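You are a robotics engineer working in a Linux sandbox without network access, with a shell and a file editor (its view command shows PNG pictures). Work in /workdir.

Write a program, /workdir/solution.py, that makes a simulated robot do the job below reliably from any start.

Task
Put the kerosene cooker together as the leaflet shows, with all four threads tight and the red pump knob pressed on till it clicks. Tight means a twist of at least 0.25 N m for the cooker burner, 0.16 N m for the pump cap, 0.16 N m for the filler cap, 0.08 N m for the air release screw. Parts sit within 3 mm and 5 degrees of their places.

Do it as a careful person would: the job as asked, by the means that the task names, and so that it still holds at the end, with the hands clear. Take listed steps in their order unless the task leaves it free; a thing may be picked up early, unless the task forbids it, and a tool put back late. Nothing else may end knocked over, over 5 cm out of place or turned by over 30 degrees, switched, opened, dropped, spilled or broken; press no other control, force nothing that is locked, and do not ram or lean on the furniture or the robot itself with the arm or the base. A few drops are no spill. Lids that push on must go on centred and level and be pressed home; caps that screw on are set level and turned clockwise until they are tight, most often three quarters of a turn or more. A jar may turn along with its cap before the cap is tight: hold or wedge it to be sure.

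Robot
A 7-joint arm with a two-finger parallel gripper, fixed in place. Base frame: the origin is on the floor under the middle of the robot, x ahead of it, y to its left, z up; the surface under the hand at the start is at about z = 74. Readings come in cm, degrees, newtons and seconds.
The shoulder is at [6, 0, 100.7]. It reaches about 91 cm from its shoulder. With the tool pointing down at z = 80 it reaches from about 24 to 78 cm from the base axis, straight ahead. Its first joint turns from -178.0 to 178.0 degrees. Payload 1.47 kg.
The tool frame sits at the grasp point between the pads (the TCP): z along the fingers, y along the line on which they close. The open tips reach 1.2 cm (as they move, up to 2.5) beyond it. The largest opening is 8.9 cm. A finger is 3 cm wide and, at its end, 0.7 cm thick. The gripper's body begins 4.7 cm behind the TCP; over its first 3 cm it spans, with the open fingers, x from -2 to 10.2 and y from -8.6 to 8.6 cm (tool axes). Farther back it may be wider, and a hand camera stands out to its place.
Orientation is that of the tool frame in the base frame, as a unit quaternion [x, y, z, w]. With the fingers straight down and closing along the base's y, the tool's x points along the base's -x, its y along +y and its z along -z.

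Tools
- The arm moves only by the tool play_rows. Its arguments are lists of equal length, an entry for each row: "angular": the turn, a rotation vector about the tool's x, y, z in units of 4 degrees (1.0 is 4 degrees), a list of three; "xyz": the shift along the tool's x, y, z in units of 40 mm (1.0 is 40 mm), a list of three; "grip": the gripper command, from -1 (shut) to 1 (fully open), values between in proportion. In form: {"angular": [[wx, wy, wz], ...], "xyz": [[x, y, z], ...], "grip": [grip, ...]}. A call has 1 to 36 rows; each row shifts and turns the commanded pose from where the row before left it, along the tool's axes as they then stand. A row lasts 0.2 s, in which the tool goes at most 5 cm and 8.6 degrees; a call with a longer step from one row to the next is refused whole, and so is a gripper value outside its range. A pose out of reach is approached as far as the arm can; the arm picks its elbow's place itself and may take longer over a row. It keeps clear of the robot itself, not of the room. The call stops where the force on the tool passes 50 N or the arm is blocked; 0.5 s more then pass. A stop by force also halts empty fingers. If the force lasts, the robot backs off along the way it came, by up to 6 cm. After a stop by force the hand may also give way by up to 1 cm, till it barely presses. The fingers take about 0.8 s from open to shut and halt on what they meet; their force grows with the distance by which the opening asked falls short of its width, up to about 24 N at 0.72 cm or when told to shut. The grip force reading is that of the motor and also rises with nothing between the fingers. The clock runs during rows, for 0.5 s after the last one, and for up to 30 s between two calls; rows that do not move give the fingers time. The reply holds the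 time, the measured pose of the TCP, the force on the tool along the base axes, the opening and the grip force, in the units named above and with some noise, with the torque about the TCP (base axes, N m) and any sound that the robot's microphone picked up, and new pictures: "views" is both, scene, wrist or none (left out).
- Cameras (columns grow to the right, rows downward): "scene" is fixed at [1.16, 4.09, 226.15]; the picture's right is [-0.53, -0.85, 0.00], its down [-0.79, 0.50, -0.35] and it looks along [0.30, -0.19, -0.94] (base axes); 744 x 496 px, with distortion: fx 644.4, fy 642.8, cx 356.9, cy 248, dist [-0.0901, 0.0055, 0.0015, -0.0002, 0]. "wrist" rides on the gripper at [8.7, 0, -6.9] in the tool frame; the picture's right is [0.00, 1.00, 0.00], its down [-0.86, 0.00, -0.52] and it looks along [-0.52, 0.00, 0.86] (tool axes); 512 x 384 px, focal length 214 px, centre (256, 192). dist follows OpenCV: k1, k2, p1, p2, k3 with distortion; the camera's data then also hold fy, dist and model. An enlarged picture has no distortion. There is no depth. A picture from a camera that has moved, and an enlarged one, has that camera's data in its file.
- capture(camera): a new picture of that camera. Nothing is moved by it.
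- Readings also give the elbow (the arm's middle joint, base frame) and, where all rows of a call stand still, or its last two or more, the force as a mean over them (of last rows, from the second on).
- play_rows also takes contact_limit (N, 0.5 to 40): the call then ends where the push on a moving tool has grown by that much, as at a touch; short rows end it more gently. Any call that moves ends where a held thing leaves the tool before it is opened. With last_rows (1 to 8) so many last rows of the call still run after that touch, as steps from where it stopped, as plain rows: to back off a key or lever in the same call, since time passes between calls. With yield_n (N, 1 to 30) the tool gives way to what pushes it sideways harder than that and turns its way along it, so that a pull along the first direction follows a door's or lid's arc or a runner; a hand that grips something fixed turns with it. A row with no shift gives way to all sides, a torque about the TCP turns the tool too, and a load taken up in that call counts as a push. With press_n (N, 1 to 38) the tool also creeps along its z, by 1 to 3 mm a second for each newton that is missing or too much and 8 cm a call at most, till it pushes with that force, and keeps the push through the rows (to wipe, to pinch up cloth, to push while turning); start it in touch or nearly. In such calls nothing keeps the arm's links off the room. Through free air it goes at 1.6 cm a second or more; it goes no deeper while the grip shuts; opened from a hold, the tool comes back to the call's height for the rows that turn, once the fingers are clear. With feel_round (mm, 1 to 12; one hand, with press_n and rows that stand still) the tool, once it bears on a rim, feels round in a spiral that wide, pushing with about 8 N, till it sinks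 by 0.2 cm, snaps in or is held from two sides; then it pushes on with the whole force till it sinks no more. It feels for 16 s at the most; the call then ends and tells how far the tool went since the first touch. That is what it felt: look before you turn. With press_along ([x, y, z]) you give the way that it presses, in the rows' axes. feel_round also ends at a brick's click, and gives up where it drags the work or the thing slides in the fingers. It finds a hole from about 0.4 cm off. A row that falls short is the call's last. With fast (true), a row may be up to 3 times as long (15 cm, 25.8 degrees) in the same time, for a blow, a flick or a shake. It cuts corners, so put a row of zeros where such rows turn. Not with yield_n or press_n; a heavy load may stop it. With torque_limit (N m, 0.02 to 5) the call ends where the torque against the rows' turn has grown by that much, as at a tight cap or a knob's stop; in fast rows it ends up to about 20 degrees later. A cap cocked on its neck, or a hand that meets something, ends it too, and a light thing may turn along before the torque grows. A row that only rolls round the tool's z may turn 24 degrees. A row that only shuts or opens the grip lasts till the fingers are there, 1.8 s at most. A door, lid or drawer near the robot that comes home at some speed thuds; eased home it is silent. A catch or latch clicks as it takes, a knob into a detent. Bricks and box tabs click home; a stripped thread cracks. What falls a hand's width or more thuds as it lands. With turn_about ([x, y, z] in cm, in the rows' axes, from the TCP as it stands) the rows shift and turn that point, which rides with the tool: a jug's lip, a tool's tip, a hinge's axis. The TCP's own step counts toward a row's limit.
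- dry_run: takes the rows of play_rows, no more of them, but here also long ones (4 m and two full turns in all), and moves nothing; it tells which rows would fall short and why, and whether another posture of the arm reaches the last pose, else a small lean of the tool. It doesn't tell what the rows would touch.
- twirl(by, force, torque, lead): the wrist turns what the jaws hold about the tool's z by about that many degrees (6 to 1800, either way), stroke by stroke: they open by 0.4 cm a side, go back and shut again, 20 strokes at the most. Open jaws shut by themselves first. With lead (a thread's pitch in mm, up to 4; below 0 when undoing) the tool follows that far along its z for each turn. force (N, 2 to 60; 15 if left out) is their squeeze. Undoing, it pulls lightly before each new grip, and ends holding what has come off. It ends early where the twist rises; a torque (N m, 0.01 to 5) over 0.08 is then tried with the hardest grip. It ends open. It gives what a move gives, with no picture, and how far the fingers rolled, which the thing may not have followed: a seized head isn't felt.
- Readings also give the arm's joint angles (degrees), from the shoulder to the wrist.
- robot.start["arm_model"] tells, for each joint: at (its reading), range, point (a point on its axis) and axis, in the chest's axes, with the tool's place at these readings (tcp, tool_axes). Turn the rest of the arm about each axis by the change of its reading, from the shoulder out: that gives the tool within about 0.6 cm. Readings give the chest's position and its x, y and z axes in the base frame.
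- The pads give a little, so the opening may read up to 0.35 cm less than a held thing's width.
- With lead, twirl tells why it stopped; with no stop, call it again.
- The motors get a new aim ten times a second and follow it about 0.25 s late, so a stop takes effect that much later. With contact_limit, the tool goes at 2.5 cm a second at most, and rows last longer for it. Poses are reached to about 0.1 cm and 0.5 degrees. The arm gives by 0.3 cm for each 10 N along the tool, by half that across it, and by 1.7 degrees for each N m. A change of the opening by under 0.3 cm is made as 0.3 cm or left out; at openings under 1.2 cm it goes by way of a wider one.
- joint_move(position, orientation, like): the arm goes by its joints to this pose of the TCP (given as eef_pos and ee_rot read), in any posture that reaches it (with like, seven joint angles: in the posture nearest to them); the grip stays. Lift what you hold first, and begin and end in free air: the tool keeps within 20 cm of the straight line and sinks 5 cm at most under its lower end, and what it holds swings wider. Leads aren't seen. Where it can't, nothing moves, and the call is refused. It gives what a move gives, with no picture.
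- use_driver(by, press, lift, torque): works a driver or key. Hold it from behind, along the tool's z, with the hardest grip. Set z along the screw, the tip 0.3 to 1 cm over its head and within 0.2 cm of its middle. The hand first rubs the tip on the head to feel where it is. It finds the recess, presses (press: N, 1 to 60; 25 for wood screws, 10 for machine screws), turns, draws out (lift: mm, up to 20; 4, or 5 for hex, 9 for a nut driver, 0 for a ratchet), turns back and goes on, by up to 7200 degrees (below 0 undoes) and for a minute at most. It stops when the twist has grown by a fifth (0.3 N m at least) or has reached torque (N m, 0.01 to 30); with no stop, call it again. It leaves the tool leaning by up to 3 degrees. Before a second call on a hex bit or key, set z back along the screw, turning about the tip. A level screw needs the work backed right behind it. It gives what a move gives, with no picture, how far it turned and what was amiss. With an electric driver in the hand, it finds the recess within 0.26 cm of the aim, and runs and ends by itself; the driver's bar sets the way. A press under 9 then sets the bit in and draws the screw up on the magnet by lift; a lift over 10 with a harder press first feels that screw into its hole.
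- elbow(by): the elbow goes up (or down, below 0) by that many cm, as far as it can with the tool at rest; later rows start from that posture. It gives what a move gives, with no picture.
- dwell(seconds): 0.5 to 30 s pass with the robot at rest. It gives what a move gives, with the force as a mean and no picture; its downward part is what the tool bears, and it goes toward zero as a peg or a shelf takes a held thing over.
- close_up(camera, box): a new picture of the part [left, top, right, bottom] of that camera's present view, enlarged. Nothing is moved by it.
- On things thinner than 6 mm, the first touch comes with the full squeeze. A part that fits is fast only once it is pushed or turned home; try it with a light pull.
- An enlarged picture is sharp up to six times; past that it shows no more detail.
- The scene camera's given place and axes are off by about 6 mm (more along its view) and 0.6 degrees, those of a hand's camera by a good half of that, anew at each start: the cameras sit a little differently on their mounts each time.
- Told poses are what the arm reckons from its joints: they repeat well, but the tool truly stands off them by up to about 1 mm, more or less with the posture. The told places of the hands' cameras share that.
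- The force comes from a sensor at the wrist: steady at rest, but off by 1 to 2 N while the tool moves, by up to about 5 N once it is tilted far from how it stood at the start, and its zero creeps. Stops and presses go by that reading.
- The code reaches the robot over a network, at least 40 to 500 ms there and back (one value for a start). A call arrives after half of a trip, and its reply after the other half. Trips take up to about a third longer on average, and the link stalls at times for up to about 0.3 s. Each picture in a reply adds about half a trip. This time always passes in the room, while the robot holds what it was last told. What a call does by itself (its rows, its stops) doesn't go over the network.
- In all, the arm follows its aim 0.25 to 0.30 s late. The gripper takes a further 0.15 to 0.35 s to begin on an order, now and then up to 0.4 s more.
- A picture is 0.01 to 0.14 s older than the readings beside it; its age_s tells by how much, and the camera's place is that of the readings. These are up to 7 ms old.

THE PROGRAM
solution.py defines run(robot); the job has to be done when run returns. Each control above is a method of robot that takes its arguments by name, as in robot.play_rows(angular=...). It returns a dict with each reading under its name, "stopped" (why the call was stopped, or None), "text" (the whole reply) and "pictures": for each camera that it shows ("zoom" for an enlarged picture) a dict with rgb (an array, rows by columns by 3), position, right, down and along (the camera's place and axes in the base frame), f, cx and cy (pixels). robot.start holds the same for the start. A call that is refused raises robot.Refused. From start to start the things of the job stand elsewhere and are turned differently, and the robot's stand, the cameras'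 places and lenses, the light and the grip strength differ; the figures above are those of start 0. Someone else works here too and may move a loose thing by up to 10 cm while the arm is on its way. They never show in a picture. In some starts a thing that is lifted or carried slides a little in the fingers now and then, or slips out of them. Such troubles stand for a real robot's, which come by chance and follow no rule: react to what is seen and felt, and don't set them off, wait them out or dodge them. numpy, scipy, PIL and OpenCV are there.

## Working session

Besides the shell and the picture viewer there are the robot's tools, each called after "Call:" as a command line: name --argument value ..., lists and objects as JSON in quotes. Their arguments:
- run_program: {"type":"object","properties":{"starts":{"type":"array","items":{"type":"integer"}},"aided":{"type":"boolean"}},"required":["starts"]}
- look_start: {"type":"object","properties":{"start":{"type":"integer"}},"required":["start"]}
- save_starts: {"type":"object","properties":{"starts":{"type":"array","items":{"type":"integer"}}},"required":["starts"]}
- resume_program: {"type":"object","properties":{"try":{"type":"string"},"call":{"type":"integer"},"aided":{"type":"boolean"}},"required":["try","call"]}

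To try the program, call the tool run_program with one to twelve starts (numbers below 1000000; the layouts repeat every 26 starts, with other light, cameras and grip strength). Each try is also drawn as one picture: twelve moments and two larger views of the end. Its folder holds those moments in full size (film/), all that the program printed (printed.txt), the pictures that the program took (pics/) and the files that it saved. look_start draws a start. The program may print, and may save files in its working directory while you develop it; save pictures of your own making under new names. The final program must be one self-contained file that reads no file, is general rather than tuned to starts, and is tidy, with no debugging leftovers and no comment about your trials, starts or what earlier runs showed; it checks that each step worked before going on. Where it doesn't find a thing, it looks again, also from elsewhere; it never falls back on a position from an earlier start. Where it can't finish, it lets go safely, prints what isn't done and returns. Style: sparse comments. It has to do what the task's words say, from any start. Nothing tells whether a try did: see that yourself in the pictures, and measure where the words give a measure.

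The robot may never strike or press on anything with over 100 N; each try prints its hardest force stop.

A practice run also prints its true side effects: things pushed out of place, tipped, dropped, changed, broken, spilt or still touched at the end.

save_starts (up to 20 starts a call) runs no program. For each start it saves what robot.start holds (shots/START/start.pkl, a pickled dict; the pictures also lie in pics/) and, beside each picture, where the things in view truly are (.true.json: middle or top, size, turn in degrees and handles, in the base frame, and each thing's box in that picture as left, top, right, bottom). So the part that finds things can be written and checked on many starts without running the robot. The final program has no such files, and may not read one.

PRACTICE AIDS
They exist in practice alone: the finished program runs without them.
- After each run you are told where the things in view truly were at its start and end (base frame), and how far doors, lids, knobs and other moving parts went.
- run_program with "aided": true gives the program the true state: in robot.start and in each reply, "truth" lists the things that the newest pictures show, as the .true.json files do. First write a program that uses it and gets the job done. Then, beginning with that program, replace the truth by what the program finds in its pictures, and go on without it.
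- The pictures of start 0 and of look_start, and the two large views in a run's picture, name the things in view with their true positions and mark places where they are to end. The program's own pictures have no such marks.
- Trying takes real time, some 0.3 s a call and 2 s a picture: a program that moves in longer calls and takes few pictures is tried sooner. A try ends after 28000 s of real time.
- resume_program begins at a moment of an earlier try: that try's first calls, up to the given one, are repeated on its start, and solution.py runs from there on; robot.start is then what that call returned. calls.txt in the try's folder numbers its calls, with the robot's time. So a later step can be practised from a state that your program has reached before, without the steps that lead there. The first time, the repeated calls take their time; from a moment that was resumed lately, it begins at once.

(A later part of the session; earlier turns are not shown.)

```bash
cd /workdir && cat src/e_arm.py src/f_parts.py
```

```text
# ---------------------------------------------------------------- the arm

CAMERA = pose([8.675, 0, -6.995], np.array([[0, 1, 0], [-0.8558, 0, -0.5173], [-0.5173, 0, 0.8558]]).T)
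WIDEST = 8.89
FOREARM = 6.5


def between(A, B, step=4.0, angle=8.0):
    """Evenly spaced poses from A (left out) to B."""
    shift, spin = B[:3, 3] - A[:3, 3], Rotation.from_matrix(A[:3, :3].T @ B[:3, :3]).as_rotvec(degrees=True)
    n = int(max(1, np.ceil(np.linalg.norm(shift) / step), np.ceil(np.linalg.norm(spin) / angle)))
    return [pose(shift * i / n) @ A @ twist(np.r_[0, 0, 0, spin * i / n]) for i in range(1, n + 1)]


class Arm:
    def __init__(self, robot):
        self.robot, self.state = robot, robot.start
        self.grip, self.resting = 1.0, False
        self.mount = np.zeros(6)
        self.lens = robot.start['pictures']['wrist']
        model = robot.start['arm_model']
        chest = pose(robot.start['chest position'], np.array(robot.start['chest axes']).T)
        self.zero, self.limits = np.array(model['at']), np.array(model['range'])
        self.pivots, self.axes = apply(chest, model['point']), unit(np.array(model['axis']) @ chest[:3, :3].T)
        self.tool = chest @ pose(model['tcp'], np.array(model['tool_axes']).T)
        self.shoulder = self.pivots[1]

    @property
    def pose(self):
        return pose(self.state['eef_pos'], Rotation.from_quat(self.state['ee_rot']).as_matrix())

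    @property
    def opening(self):
        return self.state['opening']

    def polar(self, T):
        """Bearing, distance and height of the tool, its yaw from the bearing, and its lean."""
        out = T[:3, 3] - self.shoulder
        yaw, lean = hand_angles(T)
        return np.array([heading(out), np.hypot(out[0], out[1]), T[2, 3], wrap(yaw - heading(out)), lean])

    def present(self):
        """polar() of the tool now, its yaw counted the way that the last joint is wound."""
        now = self.polar(self.pose)
        now[3] = wrap(now[3] + self.state['joint angles'][6]) - self.state['joint angles'][6]
        return now

    def from_polar(self, bearing, distance, height, yaw, lean):
        x, y, _ = self.shoulder + turn('z', bearing) @ [distance, 0, 0]
        return pose([x, y, height], hand_axes(bearing + yaw, lean))

    def wrist(self, T):
        """The way from the shoulder to the last joint but one, which stands beside the tool's axis."""
        out = T[:3, 3] - 24.67 * T[:3, 2] - self.shoulder
        return out - 7.6 * unit(out - (out @ T[:3, 2]) * T[:3, 2])

    def slack(self, T):
        """By how much the pose lies within the arm's reach."""
        out = self.wrist(T)
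        return min(64.9 - np.linalg.norm(out), np.linalg.norm(out) - 18, np.hypot(out[0], out[1]) - 11)

    def drawn_in(self, polar):
        """from_polar(), brought as much nearer to the shoulder as the arm's reach demands."""
        while self.slack(self.from_polar(*polar)) < 0.4 and polar[1] > 45:
            polar = polar - [0, 0.2, 0, 0, 0]
        return self.from_polar(*polar)

    def forearm(self, T):
        """Centres of balls of FOREARM's radius that wrap the wrist and the forearm."""
        out = self.wrist(T)
        return self.shoulder + np.array([out - s * (unit(out) - 0.25 * UP) for s in (0, 7, 14)])

    def links(self, joints):
        """The tool's pose, and each joint's point and axis."""
        T, points, axes = np.eye(4), [], []
        for point, axis, angle in zip(self.pivots, self.axes, joints - self.zero):
            points.append(apply(T, point))
            axes.append(T[:3, :3] @ axis)
            T = T @ pose(point) @ twist(np.r_[0, 0, 0, axis * angle]) @ pose(-point)
        return T @ self.tool, np.array(points), np.array(axes)

    def posture(self, T):
        """Joint angles for the pose with the elbow up, or None."""
        bearing, _, _, yaw, _ = self.polar(T)
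        joints = np.array([bearing, 17, 0, 86, 0, 69, -yaw])
        for i in range(50):
            now, points, axes = self.links(joints)
            error = np.r_[T[:3, 3] - now[:3, 3], 20 * cv2.Rodrigues(T[:3, :3] @ now[:3, :3].T)[0].ravel()]
            if i >= 12 and np.linalg.norm(error) < 0.02:
                return joints
            J = np.vstack([np.cross(axes, now[:3, 3] - points).T, 20 * axes.T])
            upright = np.array([0, 0, 1, 0, 0.25, 0, 0]) * (i < 12)
            step = np.linalg.solve(J.T @ J + np.diag(upright + 0.5), J.T @ error - upright * np.radians(joints))
            joints = joints + np.degrees(step) * min(1, 0.35 / (np.abs(step).max() + 1e-9))
            joints = np.clip(joints, self.limits[:, 0] + 4, self.limits[:, 1] - 4)
        return None

    def call(self, name, **arguments):
        self.state = getattr(self.robot, name)(**arguments)
        self.resting = name == 'dwell'
        return self.state

    def rest(self):
        if not self.resting:
            self.call('dwell', seconds=0.5)

    def follow(self, poses, **options):
        """Plays the poses as rows; returns why it stopped, or None."""
        for first in range(0, len(poses), 36):
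            path = [poses[first - 1] if first else self.pose] + poses[first:first + 36]
            steps = [inverse(A) @ B for A, B in zip(path, path[1:])]
            reply = self.call(
                'play_rows', xyz=[(s[:3, 3] / 4).tolist() for s in steps], grip=[self.grip] * len(steps),
                angular=[(Rotation.from_matrix(s[:3, :3]).as_rotvec(degrees=True) / 4).tolist() for s in steps],
                **options)
            if reply['stopped']:
                return reply['stopped'].split(';')[0]
            if not self.is_at(path[-1], 1.5):
                return 'fell short'
        return None

    def is_at(self, goal, within):
        error = inverse(goal) @ self.pose
        return np.linalg.norm(error[:3, 3]) < within and np.abs(error[:3, :3] - np.eye(3)).max() < within / 10

    def move(self, goal, step, **options):
        return self.follow(between(self.pose, goal, step), **options)

    def rise(self, height, step=2.0):
        """Goes straight up, or as nearly so as the arm reaches."""
        now, n = self.polar(self.pose), int(np.ceil(height / step))
        return self.follow([self.drawn_in(now + [0, 0, height * (i + 1) / n, 0, 0]) for i in range(n)])

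    def edge_to(self, goal):
        """Goes there slowly, ready to stop at a touch."""
        stop = self.move(goal, 0.5, contact_limit=8)
        if stop:
            raise Trouble(f'something is in the way ({stop})')

    def sink_to(self, height, force):
        """Goes down to that height, or until it touches something."""
        return self.move(raised(self.pose, height - self.pose[2, 3]), 0.15, contact_limit=force)

    def settle(self, goal, point=(0, 0, 0), within=0.06):
        """Nudges the tool until the point that rides with it is right over its goal: the joints stick."""
        for _ in range(4):
            self.rest()
            error = apply(goal, point) - apply(self.pose, point)
            if np.hypot(error[0], error[1]) < within:
                return
            self.move(pose(error * [0.7, 0.7, 0]) @ self.pose, 1.0)

    def open(self, width):
        self.grip = float(np.clip(2 * width / WIDEST - 1, -1, 1))
        self.call('play_rows', angular=[[0, 0, 0]], xyz=[[0, 0, 0]], grip=[self.grip])

    def roll(self, degrees, step, lead=0.0, **options):
        """Turns about the tool's z, clockwise from above, and sinks by lead."""
        n = int(np.ceil(abs(degrees) / step))
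        return self.call('play_rows', angular=[[0, 0, degrees / n / 4]] * n, xyz=[[0, 0, lead / n / 4]] * n,
                         grip=[self.grip] * n, **options)['stopped']

    def press(self, force, rows=10, **options):
        """Pushes straight down with that force."""
        return self.call('play_rows', angular=[[0, 0, 0]] * rows, xyz=[[0, 0, 0]] * rows, grip=[self.grip] * rows,
                         press_n=force, press_along=(-self.pose[2, :3]).tolist(), **options)

    def straighten(self):
        """Brings the elbow back up if it has wandered."""
        joints = self.posture(self.pose)
        if joints is not None and np.abs(joints - self.state['joint angles']).max() > 25:
            with contextlib.suppress(self.robot.Refused):
                if self.pose[2, 3] > TABLE + 30:
                    self.call('joint_move', position=self.state['eef_pos'], orientation=self.state['ee_rot'],
                              like=joints.tolist())
                else:
                    self.call('elbow', by=20)

    def snap(self, *rows):
        """One picture, pieced together from rows of equal close-ups."""
        self.rest()
        tiles = [[self.robot.close_up(camera='wrist', box=[float(b) for b in window])['pictures']['zoom']
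                  for window in row] for row in rows]
        data = dict(tiles[0][0], rgb=np.vstack([np.hstack([tile['rgb'] for tile in row]) for row in tiles]))
        tool = np.array([data['right'], data['down'], data['along']]).T @ CAMERA[:3, :3].T
        data['position'] = self.pose[:3, 3] + tool @ CAMERA[:3, 3]
        return Picture(data, self.mount, gripper(self.opening).at(self.pose))

    def overview(self):
        return self.snap(*[[(x, y, x + 160, y + 120) for x in (96, 256)] for y in (0, 120, 240)])

    def look(self, points, margin):
        """A close-up round the points, or None if they are out of view."""
        q = apply(inverse(self.pose @ CAMERA @ twist(self.mount)), np.reshape(points, (-1, 3)))
        if q[:, 2].min() < 2:
            return None
        size = np.array(self.lens['rgb'].shape[1::-1])
        uv = self.lens['f'] * q[:, :2] / q[:, 2:] + [self.lens['cx'], self.lens['cy']]
        pad = (self.lens['f'] * margin * np.linalg.norm(q, axis=1) / q[:, 2] ** 2)[:, None]
        low, high = np.clip((uv - pad).min(0), 0, size), np.clip((uv + pad).max(0), 0, size)
        if not ((uv.mean(0) > 0) & (uv.mean(0) < size)).all():
            return None
        half = size / 2 * np.clip(((high - low) / size).max(), 1 / 6, 1)
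        middle = np.clip((low + high) / 2, half, size - half)
        return self.snap([np.clip(np.r_[middle - half, middle + half], 0, np.r_[size, size])])



# ---------------------------------------------------------------- the parts and their grips

LEANS = (0, 8, 15, 22, 28, 34, -8, -16, -24, 42)


class Grip:
    """How the fingers take a thing that rests on the table: by that width, at point, their lowest corner at
    the height low. sides are the ways that the hand may face, if it matters; rest is how the thing lies."""

    def __init__(self, width, low, point=(0, 0), sides=None, rest=np.eye(4), leans=LEANS):
        self.width, self.low, self.point, self.sides, self.rest, self.leans = width, low, point, sides, rest, leans

    def tool(self, yaw, lean):
        """The tool's pose in the thing's frame."""
        R, aside = hand_axes(yaw, lean), -0.9 * np.clip(lean / 20, -1, 1) if abs(lean) < 45 else -1.45
        height = self.low + (1.45 - abs(aside)) * abs(np.sin(np.radians(lean)))
        return inverse(self.rest) @ pose(np.r_[self.point, height] - R @ [aside, 0, finger_tip(self.width)], R)


class Lie(Looks):
    """A way that a round part lies: tipped by an angle, the point middle of its axis at a height. The fingers
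    carry it by its widest place, at that point. Or they take it by width, their rear corner so far under and along
    its axis, and turn it up by flip."""

    def __init__(self, shape, colour, patch, tipped, widest, width, corner, flip=90, **options):
        angle, middle, height = tipped
        rest = pose(height * UP, turn('x', angle)) @ pose(-middle * UP)
        super().__init__(shape, colour, max(height, 0.8), *patch, rest=rest, spin=180 * (angle < 180), **options)
        _, y, z = apply(rest, [0, -corner[0], corner[1]])
        self.carry = Grip(widest, max(0.12, height - 0.9), (0, 0), (90, -90), rest) if angle < 180 \
            else Grip(width, z + 0.2, rest=rest)
        self.lever = Grip(width, z, (0, y), (90,), rest, (max(58, flip - 38),))
        self.flip = flip

    def flip_poses(self, T):
        """The tool's poses that turn the part lying at T up, with its lowest edge on the table."""
        take = T @ self.lever.tool(90, self.lever.leans[0])
        pivot = pose((T @ inverse(self.rest))[:3, 3], take[:3, :3])
        swings = [pivot @ pose(R=turn('y', -a)) @ inverse(pivot) for a in np.linspace(0, self.flip, 17)[1:]]
        return [take] + [raised(S @ take, TABLE - apply(S @ T, self.shape.edges[:, :3])[:, 2].min()) for S in swings]


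def on_side(shape, colour, radius, bore, height):
    whole = Shape([shape.edges, circle(radius, 0), circle(bore, 0)], shape.solids, [(radius, 0.1, height - 0.3)])
    return Lie(whole, colour, disc(min(radius, height)), (90, height / 2, radius), 2 * radius, 2 * radius,
               (min(radius - 0.12, 1.45), 1.7))


class Thread:
    """The twist that is asked, how far it screws down and its pitch, and the grip and stroke that turn it."""

    def __init__(self, twist, depth, pitch, grip=None, stroke=240):
        self.twist, self.depth, self.pitch, self.grip, self.stroke = twist, depth, pitch, grip, stroke
        self.degrees = 360 * depth / pitch


class Part:
    """seat: its foot's place on the body; entry: how far above that it first meets anything; marks: what it
    passes on its way down; symmetry: the turn that leaves it the same; snap: how far it has to be pressed."""

    def __init__(self, name, shape, grip, seat, entry, marks, symmetry=15, thread=None, snap=0.0):
        self.name, self.shape, self.grip, self.seat = name, shape, grip, pose(seat)
        self.entry, self.marks, self.symmetry, self.thread, self.snap = entry, marks, symmetry, thread, snap
        self.loose = thread.depth if thread else snap
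        self.radius = np.hypot(*shape.edges[:, :2].T).max()
        self.height = shape.edges[:, 2].max()

    def lie(self, T):
        """The way that it lies in that pose, or None if it stands."""
        lies = [looks for looks in ANY_LOOKS[self.name] if isinstance(looks, Lie) and tilt(T) > 45]
        return min(lies, key=lambda lie: abs(tilt(lie.rest) - tilt(T)), default=None)

    def balls(self):
        """Balls that wrap it, in its own frame."""
        if self.shape is PAN_SUPPORT:
            return np.array([(*(turn('z', a) @ [7.5, y, 1]), 1.4) for a in (0, 90, 180, 270)
                             for y in np.arange(-7.5, 7, 2.5)])
        r = min(self.radius, 1.0)
        ring = [turn('z', a) @ [self.radius - r, 0, 0] for a in range(0, 360, 45 if self.radius > 1 else 360)]
        return np.array([(x, y, z, 1.2 * r) for x, y, _ in ring for z in np.arange(0.5 * r, self.height, 1.2)])


PARTS = [
    Part('spirit cup', CUP, Grip(5.4, 0.25), (0, 0, 5.2), 1.7, ['stud']),
    Part('burner', BURNER, Grip(4.6, 4.5), (0, 0, 5.5), 1.4, ['stud'], thread=Thread(0.25, 0.6, 0.15)),
    Part('inner cap', INNER_CAP, Grip(2.4, 1.4), (0, 0, 10.1), 1.3, ['burner']),
    Part('outer cap', OUTER_CAP, Grip(3.8, 1.5), (0, 0, 10.1), 2.6, ['burner']),
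    Part('wind ring', WIND_RING, Grip(5.56, 0.8), (0, 0, 9.8), 3.5, ['burner']),
    *[Part(leg, LEG, Grip(1.2, 10.3), (*s, 1.2), 4.0, [f'socket {leg[-1]}']) for leg, s in zip(LEGS, SOCKETS)],
    Part('pan support', PAN_SUPPORT, Grip(0.5, 0.55, (4.85, 0), (0, 180)), (0, 0, 14.0), 1.4, LEGS, 90),
    Part('air screw', AIR_SCREW, Grip(2.96, 1.2, sides=(90, -90)), (*VALVE, 11.2), 1.0, ['valve'],
         thread=Thread(0.08, 0.6, 0.1, Grip(0.5, 1.3), 180)),
    Part('filler cap', FILLER_CAP, Grip(3.2, 0.25), (*FILLER, 11.1), 1.0, ['filler'], thread=Thread(0.16, 0.3, 0.1)),
    Part('plunger', PLUNGER, Grip(0.68, 7.7), (*PUMP, 6.0), 6.2, ['pump']),
    Part('pump cap', PUMP_CAP, Grip(3.2, 0.25), (*PUMP, 11.2), 4.6, ['plunger', 'pump'], thread=Thread(0.16, 0.3, 0.1)),
    Part('knob', KNOB, Grip(2.6, 0.3), (*PUMP, 14.75), 1.1, ['plunger'], snap=0.2),
]
PART = {part.name: part for part in PARTS}
NECK = Grip(2.0, 10.9)

SHAPES = {'body': BODY, 'holder': HOLDER, 'block': BLOCK, 'leaflet': LEAFLET, **{p.name: p.shape for p in PARTS}}
MARKS = dict(zip(['stud', 'valve', 'filler', 'pump', 'socket 1', 'socket 2', 'socket 3', 'socket 4'], FITTINGS))
STOCK = {'holder': {leg: pose([x, 0, 0.6]) for leg, x in zip(LEGS, LEG_HOLES)}, 'block': {'plunger': pose([0, 0, 0.6])}}

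LOOKS = {
    'body': [Looks(BODY, 'green', 6, *slab(5.2, 9.9), 360, (17.2, 0))],
    'leaflet': [Looks(LEAFLET, 'paper', 0, *slab(3, 21.5), 360, (3, 0))],
    'holder': [Looks(HOLDER, 'wood', 3.3, *slab(10.5, 3), 180)],
    'block': [Looks(BLOCK, 'wood', 3.7, *slab(2.8, 2.8), 90)],
    'pan support': [Looks(PAN_SUPPORT, 'steel', 1, PAN_SUPPORT.at(pose([0, 0, -1])), 12, 90)],
    'knob': [Looks(KNOB, 'red', 1.5, *disc(1.3))],
    'burner': [Looks(BURNER, 'brass', 4.5, *disc(2.8))],
    'spirit cup': [Looks(CUP, 'brass', 1, *disc(2.7))],
    'pump cap': [Looks(PUMP_CAP, 'brass', 1.2, *disc(1.6))],
    'air screw': [Looks(AIR_SCREW, 'brass', 1.3, *disc(1.0), spin=90),
                  Lie(AIR_SCREW, 'brass', disc(1.2), (112, 2.05, 0.44), 2.96, 2.96, (0.39, 2), 96, centre=(0, 0.7))],
    'wind ring': [Looks(WIND_RING, 'steel', 1.8, *disc(2.8))],
    'outer cap': [Looks(OUTER_CAP, 'steel', 2.5, *disc(1.9))],
    'filler cap': [Looks(FILLER_CAP, 'steel', 1.2, *disc(1.6))],
    'inner cap': [Looks(INNER_CAP, 'steel', 2, *disc(1.2))],
}
FALLEN = {
    **dict.fromkeys(LEGS, [Looks(LEG, 'steel', 13, *disc(0.65)),
                           Lie(LEG, 'steel', slab(0.6, 7), (90, 7, 0.6), 1.2, 1.2, (0.48, 8), symmetry=360)]),
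    'plunger': [Looks(PLUNGER, 'brass', 2.8, *disc(0.85)),
                Lie(WHOLE_PLUNGER, 'brass', disc(0.85), (91, 2.25, 0.84), 1.7, 1.7, (0.7, 2.2), 91)],
    'burner': [Lie(WHOLE_BURNER, 'brass', disc(2.6), (67.5, 4.15, 2.76), 5.8, 4.6, (1.45, 4.95), 67.5, centre=(0, 0.5)),
               Lie(WHOLE_BURNER, 'brass', disc(2.6), (111, 4.15, 2.76), 5.8, 4.6, (1.45, 6.8), 42, centre=(0, 0.5)),
               Lie(WHOLE_BURNER, 'brass', disc(2.8), (180, 4.15, 1.65), 5.8, 2.56, (0.3, 1.6), 100)],
    'inner cap': [on_side(INNER_CAP, 'steel', 1.2, 0.9, 2.5)],
    'outer cap': [on_side(OUTER_CAP, 'steel', 1.9, 1.55, 3.17)],
    'wind ring': [on_side(WIND_RING, 'steel', 2.78, 2.38, 2.6)],
    'filler cap': [on_side(FILLER_CAP, 'steel', 1.6, 1.1, 1.6)],
    'pump cap': [on_side(PUMP_CAP, 'brass', 1.6, 1.25, 1.45)],
    'knob': [on_side(KNOB, 'red', 1.3, 0.4, 1.9)],
}
ANY_LOOKS = {name: LOOKS.get(name, []) + FALLEN.get(name, []) for name in SHAPES}
ALIKE = [['body'], ['leaflet'], ['holder'], ['block'], ['pan support'], ['knob'], LEGS, ['plunger'],
         ['burner', 'spirit cup', 'pump cap', 'air screw'], ['wind ring', 'outer cap', 'filler cap', 'inner cap']]
```

```bash
cd /workdir && cat src/g_scene.py
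```

```text
# ---------------------------------------------------------------- where things are, and the ways between them

class Scene:
    def __init__(self, arm):
        self.arm = arm
        self.where = {}
        self.carrier = {}
        self.load = self.grip = None
        self.tint = self.inland = None

    def scenery(self, *left_out):
        places = {**self.where, self.load[0].name: self.held_pose()} if self.load else self.where
        return sum((SHAPES[name].at(T) for name, T in places.items() if name not in left_out), Shape())

    def carried_by(self, name):
        return [rider for rider, carrier in self.carrier.items() if carrier == name]

    def place(self, name, T):
        """Notes where a thing is; what it carries goes with it."""
        if name in self.where:
            for rider in self.carried_by(name):
                self.where[rider] = T @ inverse(self.where[name]) @ self.where[rider]
        else:
            for rider, seat in STOCK.get(name, {}).items():
                self.where[rider], self.carrier[rider] = T @ seat, name
        self.where[name] = T

    def held_pose(self):
        return self.arm.pose @ self.load[1]

    def still_held(self):
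        if self.load and self.arm.opening < max(0.2, self.grip.width - 0.6):
            part = self.load[0]
            self.where[part.name], self.load = self.held_pose(), None
            raise Lost(part.name)

    # ---- room to move

    def room(self, poses, balls, scenery):
        """For each pose of the tool, the least gap from the scenery to the balls and the forearm."""
        points = np.array([np.vstack([apply(T, balls[:, :3]), self.arm.forearm(T)]) for T in poses])
        return (scenery.distance(points) - np.r_[balls[:, 3], [FOREARM] * 3]).min(1)

    def gaps(self, tools, opening, scenery):
        """The same for a hand that comes straight down to each of those poses."""
        return np.min([self.room([raised(T, h) for T in tools], hand_balls(opening), scenery)
                       for h in np.arange(0, 14, 1.5)], 0)

    def best_tool(self, tools, opening, scenery, lift):
        """Of these poses of the tool, the one with most room and reach up to lift above it, and its worth."""
        arm = self.arm
        rated = [(min(arm.slack(T), arm.slack(raised(T, lift))), abs(arm.polar(T)[3]), T) for T in tools]
        rated = [r for r in rated if r[0] > 0.7 and r[1] < 160]
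        if not rated:
            return -np.inf, None
        worth = [6 * min(gap - 0.3, 0) + min(gap, 1.5) + 0.3 * min(slack, 3) - yaw / 300
                 for gap, (slack, yaw, _) in zip(self.gaps([T for _, _, T in rated], opening, scenery), rated)]
        return max(worth), rated[int(np.argmax(worth))][2]

    def plan_put(self, part, tool, opening, seat, symmetry):
        """The best pose of the tool that stands the part on the seat, and its worth."""
        nested = [name for name in self.carried_by('body') if apart(self.where[name], seat) < 1 and name != 'pan support']
        return self.best_tool([seat @ pose(R=turn('z', a)) @ tool for a in range(0, 360, symmetry)],
                              opening + 1.2, self.scenery(part.name, *nested), part.entry + 5)

    def plan(self, part, grip, seat, symmetry, coming=Shape()):
        """The tool's pose at the part from which it is best brought to the seat."""
        here, best = self.where[part.name], (-np.inf, None)
        repeats = [pose(R=turn('z', a)) for a in range(0, 360, 360 if grip.sides and grip.point[0] == 0 else part.symmetry)]
        for lean in grip.leans:
            for side in grip.sides or (0,):
                tool = grip.tool(side, lean)
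                worth, take = self.best_tool([here @ R @ tool for R in repeats], grip.width + 1.6,
                                             self.scenery(part.name) + coming, max(7, part.entry + 2))
                worth += self.plan_put(part, tool, grip.width, seat, symmetry)[0] - abs(lean) / 12
                if worth > best[0]:
                    best = worth, take
            if best[0] > 3.6:
                break
        if best[1] is None:
            raise Trouble(f'the {part.name} is out of reach')
        return best[1]

    def bulk(self):
        """Balls that wrap the hand and its load, and the scenery without that load."""
        balls = hand_balls(self.arm.opening)
        if not self.load:
            return balls, self.scenery()
        part, held = self.load
        return np.vstack([balls, np.c_[apply(held, part.balls()[:, :3]), part.balls()[:, 3]]]), self.scenery(part.name)

    def from_edge(self, T):
        """How far that place lies within the table's edge."""
        return self.inland[tuple(np.round((T[:2, 3] - CELLS[0, 0]) / CELL).astype(int))]

    def way_round(self, a, b, inward, balls, scenery):
        """Poses up from a, round the shoulder and down to b. A load is lifted no sooner than it has to be."""
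        length = np.hypot(np.radians(b[0] - a[0]) * max(a[1], b[1]), b[1] - a[1]) + 2 * abs(inward)
        n = int(max(1, np.ceil(length / 2.8), np.ceil((abs(b[0] - a[0] + b[3] - a[3]) + abs(b[4] - a[4])) / 7.5)))
        track = np.linspace(a, b, n + 1) - np.outer(np.sin(np.linspace(0, np.pi, n + 1)), [0, inward, 0, 0, 0])
        track[:, 2], track[-1, 2], blocked = a[2], max(a[2], b[2]), np.arange(n + 1)
        while len(blocked) and track[blocked, 2].max() < 122:
            blocked = blocked[self.room([self.arm.drawn_in(p) for p in track[blocked]], balls, scenery) < 2]
            track[blocked, 2] += 2
        heights = np.maximum.accumulate(track[:, 2])
        track[:, 2] = [max(heights[i:] - np.arange(n + 1 - i) * (3 if self.load else 0)) for i in range(n + 1)]
        up, down = ([np.r_[end[:2], z, end[3:]] for z in np.arange(end[2] + 3, top, 3)]
                    for end, top in ((a, track[0, 2]), (b, track[-1, 2])))
        return [self.arm.drawn_in(p) for p in (*up, *track, *down[::-1])]

    def route(self, goal):
        """The lowest clear way to the goal; with a load it keeps over the table."""
        arm, (balls, scenery) = self.arm, self.bulk()

        def worth(way):
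            edge = min(self.from_edge(T) for T in way) if self.load else 6
            return 6 * min(self.room(way, balls, scenery).min(), 1.8) + 30 * min(min(map(arm.slack, way)), 0.3) \
                + 2 * min(edge, 6) - np.mean([T[2, 3] for T in way]) / 2 - len(way) / 3

        way = max((self.way_round(arm.present(), arm.polar(goal), inward, balls, scenery) for inward in (0, 8, 16)),
                  key=worth)
        stops = [arm.pose, *way, goal]
        return [T for A, B in zip(stops, stops[1:]) if np.abs(A - B).max() > 1e-3 for T in between(A, B)]

    def travel(self, goal):
        for _ in range(3):
            way, landing = self.route(goal), []
            while len(way) > 1 and way[-1][2, 3] < min(way[-2][2, 3] - 0.1, TABLE + 28):
                landing.insert(0, way.pop())
            stop = self.arm.follow(way) or self.arm.follow(landing, contact_limit=10)
            self.still_held()
            if stop and not re.search('fell short|left the tool', stop):
                raise Trouble(f'stopped on the way ({stop})')
            self.arm.straighten()
            if self.arm.is_at(goal, 0.6):
                return
        raise Trouble('the arm does not get to its goal')

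    # ---- looking

    def overview(self):
        picture = self.arm.overview()
        if self.load:
            picture.hand += self.load[0].shape.at(self.held_pose())
        return picture

    def peer(self, T, height, aside=0):
        """Takes the camera to where it looks down on that place from about that height."""
        bearing, distance = self.arm.polar(T)[:2]
        near = np.clip(distance - max(0, height - 24), 33, 62)
        self.travel(self.arm.drawn_in(np.array([bearing + aside, near, TABLE + height, 0,
                                                np.clip(1.6 * (distance - near), 0, 25)])))

    def sweep(self, distance=52, height=118, lean=25):
        """Overviews round the arm, as far as the table goes."""
        survey, first = Survey(self.tint), self.arm.present()[0]
        for step in (30, -30):
            bearing = first
            while step > 0 and not survey.views or self.goes_on(survey, bearing + 0.8 * step):
                bearing += step if survey.views else 0
                self.travel(self.arm.from_polar(bearing, distance, height, 0, lean))
                survey.add(self.overview())
        self.tint = survey.table
        return survey

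    def goes_on(self, survey, bearing):
        ray = self.arm.shoulder[:2] + np.outer(np.arange(30, 86), turn('z', bearing)[:2, 0])
        return abs(bearing) < 150 and survey.share('bare', 0, ray[None]).sum() > 6

    def note(self, survey, names, catalogue=LOOKS, barred=Shape()):
        """Notes the named things that the survey shows, and gives those that it does not."""
        missing = []
        for group in ALIKE:
            wanted = [name for name in group if name in names]
            if wanted:
                loads = {name: sum((SHAPES[rider].at(inverse(self.where[name]) @ self.where[rider])
                                    for rider in self.carried_by(name)), Shape()) for name in wanted}
                others = self.scenery(*wanted, *[rider for name in wanted for rider in self.carried_by(name)])
                found = survey.find(loads, others + barred, catalogue, self.where)
                for name, T in found.items():
                    if name == 'holder' and name in self.where and T[:3, 0] @ self.where[name][:3, 0] < 0:
                        T = T @ pose(R=turn('z', 180))
                    self.place(name, T)
                missing += [name for name in wanted if name not in found]
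        return missing

    def seek(self, names, catalogue=LOOKS, barred=Shape()):
        """Looks for things near where they last were, then all over the table from several distances."""
        if names[0] in self.where:
            survey = Survey(self.tint)
            for aside in (-10, 10):
                self.peer(self.where[names[0]] @ inverse(catalogue[names[0]][0].offset), 36, aside)
                survey.add(self.overview())
            names = self.note(survey, names, catalogue, barred)
        for view in ((52, 118, 25), (62, 108, 20), (36, 112, 25)):
            if names:
                names = self.note(self.sweep(*view), names, catalogue, barred)
        if names:
            raise Trouble(f'not found: {", ".join(names)}')

    def calibrate(self):
        """Finds the hand camera's true seat, and the body exactly."""
        arm, body, pictures = self.arm, self.where['body'], []
        bearing, distance = arm.polar(body @ pose([5, 0, 0]))[:2]
        for aside, yaw in ((12, 0), (12, 115), (-12, -115)):
            self.travel(arm.from_polar(bearing + aside, np.clip(distance, 35, 60), TABLE + 31, yaw, 0))
            for fitting in FITTINGS:
                picture = arm.look(apply(body, fitting[1]), 3.2)
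                if picture is not None:
                    pictures.append((picture, fitting))
        mount, body = calibrate(pictures, body)
        if np.abs(mount).max() > 2:
            raise Trouble('the views of the body do not agree')
        arm.mount = mount
        self.place('body', body)

    def sight(self, shape, T, span, owner, **options):
        """Takes a close-up of the shape, which belongs to the thing named owner, and fits it."""
        picture = self.arm.look(apply(T, shape.edges[:, :3]), 0.3 + max(span[:2]))
        if picture is None:
            return Match([], shape, T, span)
        return locate([picture], shape, T, span, others=self.scenery(owner), **options)
```

```bash
cd /workdir && sed -n 1,260p src/h_job.py
```

```text
# ---------------------------------------------------------------- the job

class Job(Scene):
    def __init__(self, arm):
        super().__init__(arm)
        self.grasp = None
        self.turned, self.drawn = {}, False

    def prepare(self):
        survey = self.sweep()
        if self.note(survey, ['body']):
            self.seek(['body'])
        self.calibrate()
        for picture, _ in survey.views:
            picture.camera = picture.told @ twist(self.arm.mount)
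        self.inland = survey.table_top()
        missing = self.note(survey, [name for name in LOOKS if name != 'body'])
        if set(missing) - {'leaflet'}:
            self.seek([name for name in missing if name != 'leaflet'])

    def draw_near(self):
        """Slides the body a little towards the arm if an upright hand would not reach the tank's threads."""
        arm, body = self.arm, self.where['body']
        bearing, far = max((arm.polar(body @ pose([*s, 0]))[:2] for s in (VALVE, PUMP)), key=lambda p: p[1])
        if far < 68.5 or self.drawn:
            return
        others = self.scenery('body', *self.carried_by('body'))
        rim = lines([(-8.6, -8.6, 0.5), (22.3, -9.7, 0.5), (22.3, 9.7, 0.5), (-8.6, 8.6, 0.5)], 1, True)[:, :3]
        shift = max((turn('z', bearing + aside) @ [-min(far - 66, 4.3), 0, 0] for aside in (0, 15, -15, 30, -30)),
                    key=lambda s: round(min(others.distance(apply(body, rim) + s).min(), 0.5), 1))
        neck = body @ pose([*FILLER, 0])
        takes = [neck @ NECK.tool(bearing - heading(body[:3, 0]), lean) for lean in NECK.leans]
        take = next(T for T in takes if arm.slack(raised(T, 7)) > 0.7)
        arm.open(NECK.width + 1.6)
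        self.travel(raised(take, 7))
        take = pose([*self.find_mark('filler') - neck[:2, 3], 0]) @ take
        arm.edge_to(raised(take, 2))
        self.close_on(take, NECK.width, 'body')
        arm.move(pose(shift) @ take, 0.2)
        self.drawn = True
        arm.open(NECK.width + 1.6)
        arm.rise(6)
        self.seek(['body'])

    # ---- taking hold and letting go

    def sight_part(self, part, span):
        T = self.where[part.name]
        lie = part.lie(T)
        spin = 8 if lie and lie.spin or part.shape is AIR_SCREW else 2 if part.shape is PAN_SUPPORT else 0
        pivot = pose((T @ inverse(lie.rest) if lie else T)[:3, 3])
        return self.sight((lie or part).shape, T, [span, span, 0, 0, 0, spin * span], part.name, pivot=pivot)

    def check(self, part, span):
        """Looks closely at a part that is about to be taken."""
        match = self.sight_part(part, span)
        if match.score < CLEAR:
            raise Lost(part.name)
        self.where[part.name] = match.pose
        return match.pose

    def close_on(self, take, width, name):
        arm = self.arm
        arm.settle(take)
        arm.move(take, 0.3, contact_limit=6)
        if arm.pose[2, 3] > take[2, 3] + 0.3:
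            raise Lost(name)
        arm.open(0)
        if abs(arm.opening - width) > 0.4:
            arm.open(max(width, arm.opening) + 1.6)
            raise Lost(name)

    def pick(self, part, grip, take):
        arm, T = self.arm, self.where[part.name]
        tool = inverse(T) @ take
        clear = (part.lie(T) or part).shape.at(T).edges[:, 2].max() - apply(take, [0, 0, 2.5])[2]
        arm.open(grip.width + 1.6)
        self.travel(raised(take, max(7, clear + 2)))
        arm.edge_to(raised(self.check(part, 1.2) @ tool, clear + 1))
        self.close_on(self.check(part, 0.4) @ tool, grip.width, part.name)
        self.grasp = inverse(pose(arm.pose[:3, 3], hand_axes(*hand_angles(arm.pose)))) @ self.where[part.name]
        self.load, self.grip, self.turned[part.name] = (part, self.grasp), grip, 0
        self.carrier.pop(part.name, None)
        if arm.rise(5, 1.0):
            arm.rest()
        self.still_held()

    def in_hand(self):
        """Looks at how the part sits between the fingers: as it was taken, sunk and tipped, or slid any way."""
        arm, part = self.arm, self.load[0]
        arm.rest()
        self.still_held()
        T = arm.pose @ self.grasp
        if part.shape is LEG and arm.opening < 1:  # it has slid down, and the fingers have caught its spigot
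            T = raised(T, part.grip.low - 12.85)
        pad = pose(apply(arm.pose, [0, 0, finger_tip(arm.opening) - 0.7]), turn('z', hand_angles(arm.pose)[0]))
        best = self.sight((part.lie(T) or part).shape, T, [0, 0.12, 0, 0, 0, 0], part.name, pivot=pad)
        sunk, slid = (locate(best.pictures, best.shape, T, [x, 0.12, 1.2, 0, 12, 0], pivot=pad, others=best.others,
                             cost=[0.35, 0, 0.1, 0, 0.025, 0]) for x in (0, 0.8))
        if sunk.score > max(best.score, CLEAR) and (abs(sunk.x[2]) > 0.12 or abs(sunk.x[4]) > 1.5):
            best = sunk
        if slid.score > max(best.score + 0.08, CLEAR):
            best = slid
        self.load = part, inverse(arm.pose) @ best.pose

    def release(self, T):
        self.where[self.load[0].name], self.load = T, None
        self.arm.open(self.arm.opening + 1.2)

    # ---- setting parts in their places

    def mark(self, name):
        """The shape and pose of a fitting of the body or a part on it, and the thing that it belongs to."""
        if name in MARKS:
            shape, (x, y, _) = MARKS[name]
            return shape, self.where['body'] @ pose([x, y, 0]), 'body'
        return SPIGOT if name in LEGS else SHAPES[name], self.where[name], name

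    def find_mark(self, name):
        shape, T, owner = self.mark(name)
        match = self.sight(shape, T, [1, 1, 0, 0, 0, 0], owner)
        if match.score < CLEAR:
            raise Lost('body')
        if owner in ('body', 'burner'):
            self.place('body', pose(match.pose[:3, 3] - T[:3, 3]) @ self.where['body'])
        return match.pose[:2, 3]

    def viewpoint(self, put):
        """A pose of the tool over put from which the held part leaves its marks in sight."""
        (part, held), (balls, scenery) = self.load, self.bulk()
        lowest, ahead, rated = np.clip(2.2 + 1.6 * part.radius, 4.5, 7), turn('z', hand_angles(put)[0])[:, 0], []
        for back, extra in itertools.product((0, 1.5, 3, 4.5), (0, 2, 4)):
            G = pose((part.entry + lowest + extra) * UP - back * ahead) @ put
            eye, blocks = (G @ CAMERA)[:3, 3], (gripper(self.arm.opening) + part.shape.at(held)).at(G)
            seen = []
            for shape, T, owner in map(self.mark, part.marks):
                points = shape.at(T).outline(eye)[:, :3]
                seen.append(1 - np.mean(blocks.hides(points, eye, True) | self.scenery(owner, part.name).hides(points, eye)))
            gap = self.room(between(raised(put, part.entry + 1), G, 1.5), balls, scenery).min()
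            rated.append((min(np.mean(seen), 0.9) - 0.015 * (back + extra) + min(gap - 0.3, self.arm.slack(G) - 0.6, 0), G))
        return max(rated, key=lambda r: r[0])[1]

    def aim(self, part):
        """Looks at what the part goes on, and gives its seat as each of those marks places it."""
        if part.marks is not LEGS:
            spots = [self.find_mark(mark) for mark in part.marks]
            seat = self.where['body'] @ part.seat
            return [pose([*spot, seat[2, 3]], seat[:3, :3]) for spot in spots]
        pairs = []
        for leg in LEGS:
            with contextlib.suppress(Lost):
                pairs.append(((self.where['body'] @ PART[leg].seat)[:2, 3], self.find_mark(leg)))
        if len(pairs) < 2:
            raise Lost('body')
        was, now = np.array(pairs).transpose(1, 0, 2)
        angle = np.angle(np.vdot((was - was.mean(0)) @ [1, 1j], (now - now.mean(0)) @ [1, 1j]), True)
        return [pose([*now.mean(0), 0], turn('z', angle)) @ pose([*-was.mean(0), 0]) @ self.where['body'] @ part.seat]

    def goal_for(self, seat):
        """The tool's pose that stands the held part on the seat, turned as little as may be."""
        T = self.held_pose()
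        R = Rotation.align_vectors([UP], [T[:3, 2]])[0].as_matrix() @ T[:3, :3]
        if self.load[0].shape is PAN_SUPPORT:
            R = seat[:3, :3] @ turn('z', 90 * round(heading((seat[:3, :3].T @ R)[:, 0]) / 90))
        return pose(seat[:3, 3], R) @ inverse(self.load[1])

    def lower(self, goals, entry):
        """Lowers the held part past each mark in turn until it touches; gives how far it stays above its goal."""
        arm = self.arm
        arm.edge_to(raised(goals[0], entry + 0.6))
        for goal in goals:
            arm.settle(goal, self.load[1][:3, 3])
            if arm.sink_to(goal[2, 3] + (-0.8 if goal is goals[-1] else 1.5), 5):
                break
        self.still_held()
        return arm.pose[2, 3] - goals[-1][2, 3]

    def put_on(self, part):
        """Lowers the held part on to its seat, and lets go once it has sunk as far as it should."""
        arm = self.arm
        _, put = self.plan_put(part, inverse(self.load[1]), arm.opening, self.where['body'] @ part.seat, part.symmetry)
        if put is None:
            raise Trouble(f'the seat of the {part.name} is out of reach')
        above, play = self.viewpoint(put), 0.25 if part.loose else 0.4
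        for attempt in range(3):
            self.travel(above)
            self.in_hand()
            seats = [raised(seat, part.loose) for seat in self.aim(part)]
            goals = [self.goal_for(seat) for seat in seats]
            high = self.lower(goals, part.entry - part.loose)
            if attempt and high > play:
                arm.press(8, feel_round=3)
                self.still_held()
                high = arm.pose[2, 3] - goals[-1][2, 3]
            if -0.65 < high < play:
                self.release(pose(seats[-1][:3, 3], turn('z', heading(self.held_pose()[:3, 0]))))
                self.carrier[part.name] = 'body'
                return
            arm.move(raised(goals[-1], high + 0.1), 0.2)
            arm.rise(part.entry + 1.5, 0.7)
        raise Lost('body')

    def stroke(self, part, degrees, zero):
        """Turns it on by those degrees, slowly near the thread's end; gives whether it has come tight."""
        arm, thread = self.arm, part.thread
        enough = 1.25 * thread.twist + 0.04
        while degrees > 1:
            free, start = thread.degrees - 60 - self.turned[part.name], arm.present()[3]
            angle, step = (min(degrees, free), 15) if free > 15 else (min(degrees, 140), 4)
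            stopped = arm.roll(angle, step, thread.pitch * angle / 360, torque_limit=enough)
            self.turned[part.name] += start - arm.present()[3]
            degrees -= angle
            if stopped:
                for _ in range(12):
                    arm.rest()
                    if arm.state['moment'][2] - zero > enough:
                        return True
                    arm.roll(0.7, 0.35)
                break
        return False

    def tighten(self, part):
        """Turns it clockwise, stroke by stroke, until the wrist feels more than the twist asked."""
        arm, thread, T = self.arm, part.thread, self.where[part.name]
        grip, wide, half = thread.grip or part.grip, part.grip.width + 1.2, thread.stroke / 2
        first = (heading(T[:3, 0]) - arm.polar(T)[0] + 30) % 180 - 30 if thread.grip else half
        level = pose(T[:3, 3]) @ grip.tool(hand_angles(arm.pose)[0], 0)
        arm.open(wide)
        if arm.pose[2, 3] > level[2, 3] + 3:
            self.travel(raised(level, 5))
        arm.edge_to(level)
        arm.roll(arm.present()[3] - first, 24)
        arm.settle(T)
        for _ in range(int(1.5 * thread.degrees / thread.stroke) + 3):
            zero = arm.state['moment'][2]
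            arm.open(0)
            if abs(arm.opening - grip.width) > 0.4:
                break
            if self.stroke(part, arm.present()[3] + half, zero):
                if self.turned[part.name] < thread.stroke / 2:
                    arm.roll(-self.turned[part.name] - 15, 10)
                    arm.open(wide)
                    del self.carrier[part.name]
                    raise Trouble('it sits cocked on its thread')
                self.where[part.name] = pose(raised(T, -thread.depth)[:3, 3], turn('z', hand_angles(arm.pose)[0]))
                arm.open(wide)
                return
            arm.open(wide)
            arm.roll(-180 if thread.grip else arm.present()[3] - half, 24)
        arm.open(wide)
        raise Lost(part.name)

    def press_home(self, part):
        """Presses on its top with the shut fingers until it clicks."""
        arm, T = self.arm, self.where[part.name]
        tools = ([pose(T[:3, 3] + part.height * UP, hand_axes(yaw, lean)) @ pose([min(lean, 1.2), 0, -finger_tip(0)])
                  for yaw in range(0, 360, 15)] for lean in (0, 8, 15))
        tops = (self.best_tool(group, 0, self.scenery(part.name), 1.5)[1] for group in tools)
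```

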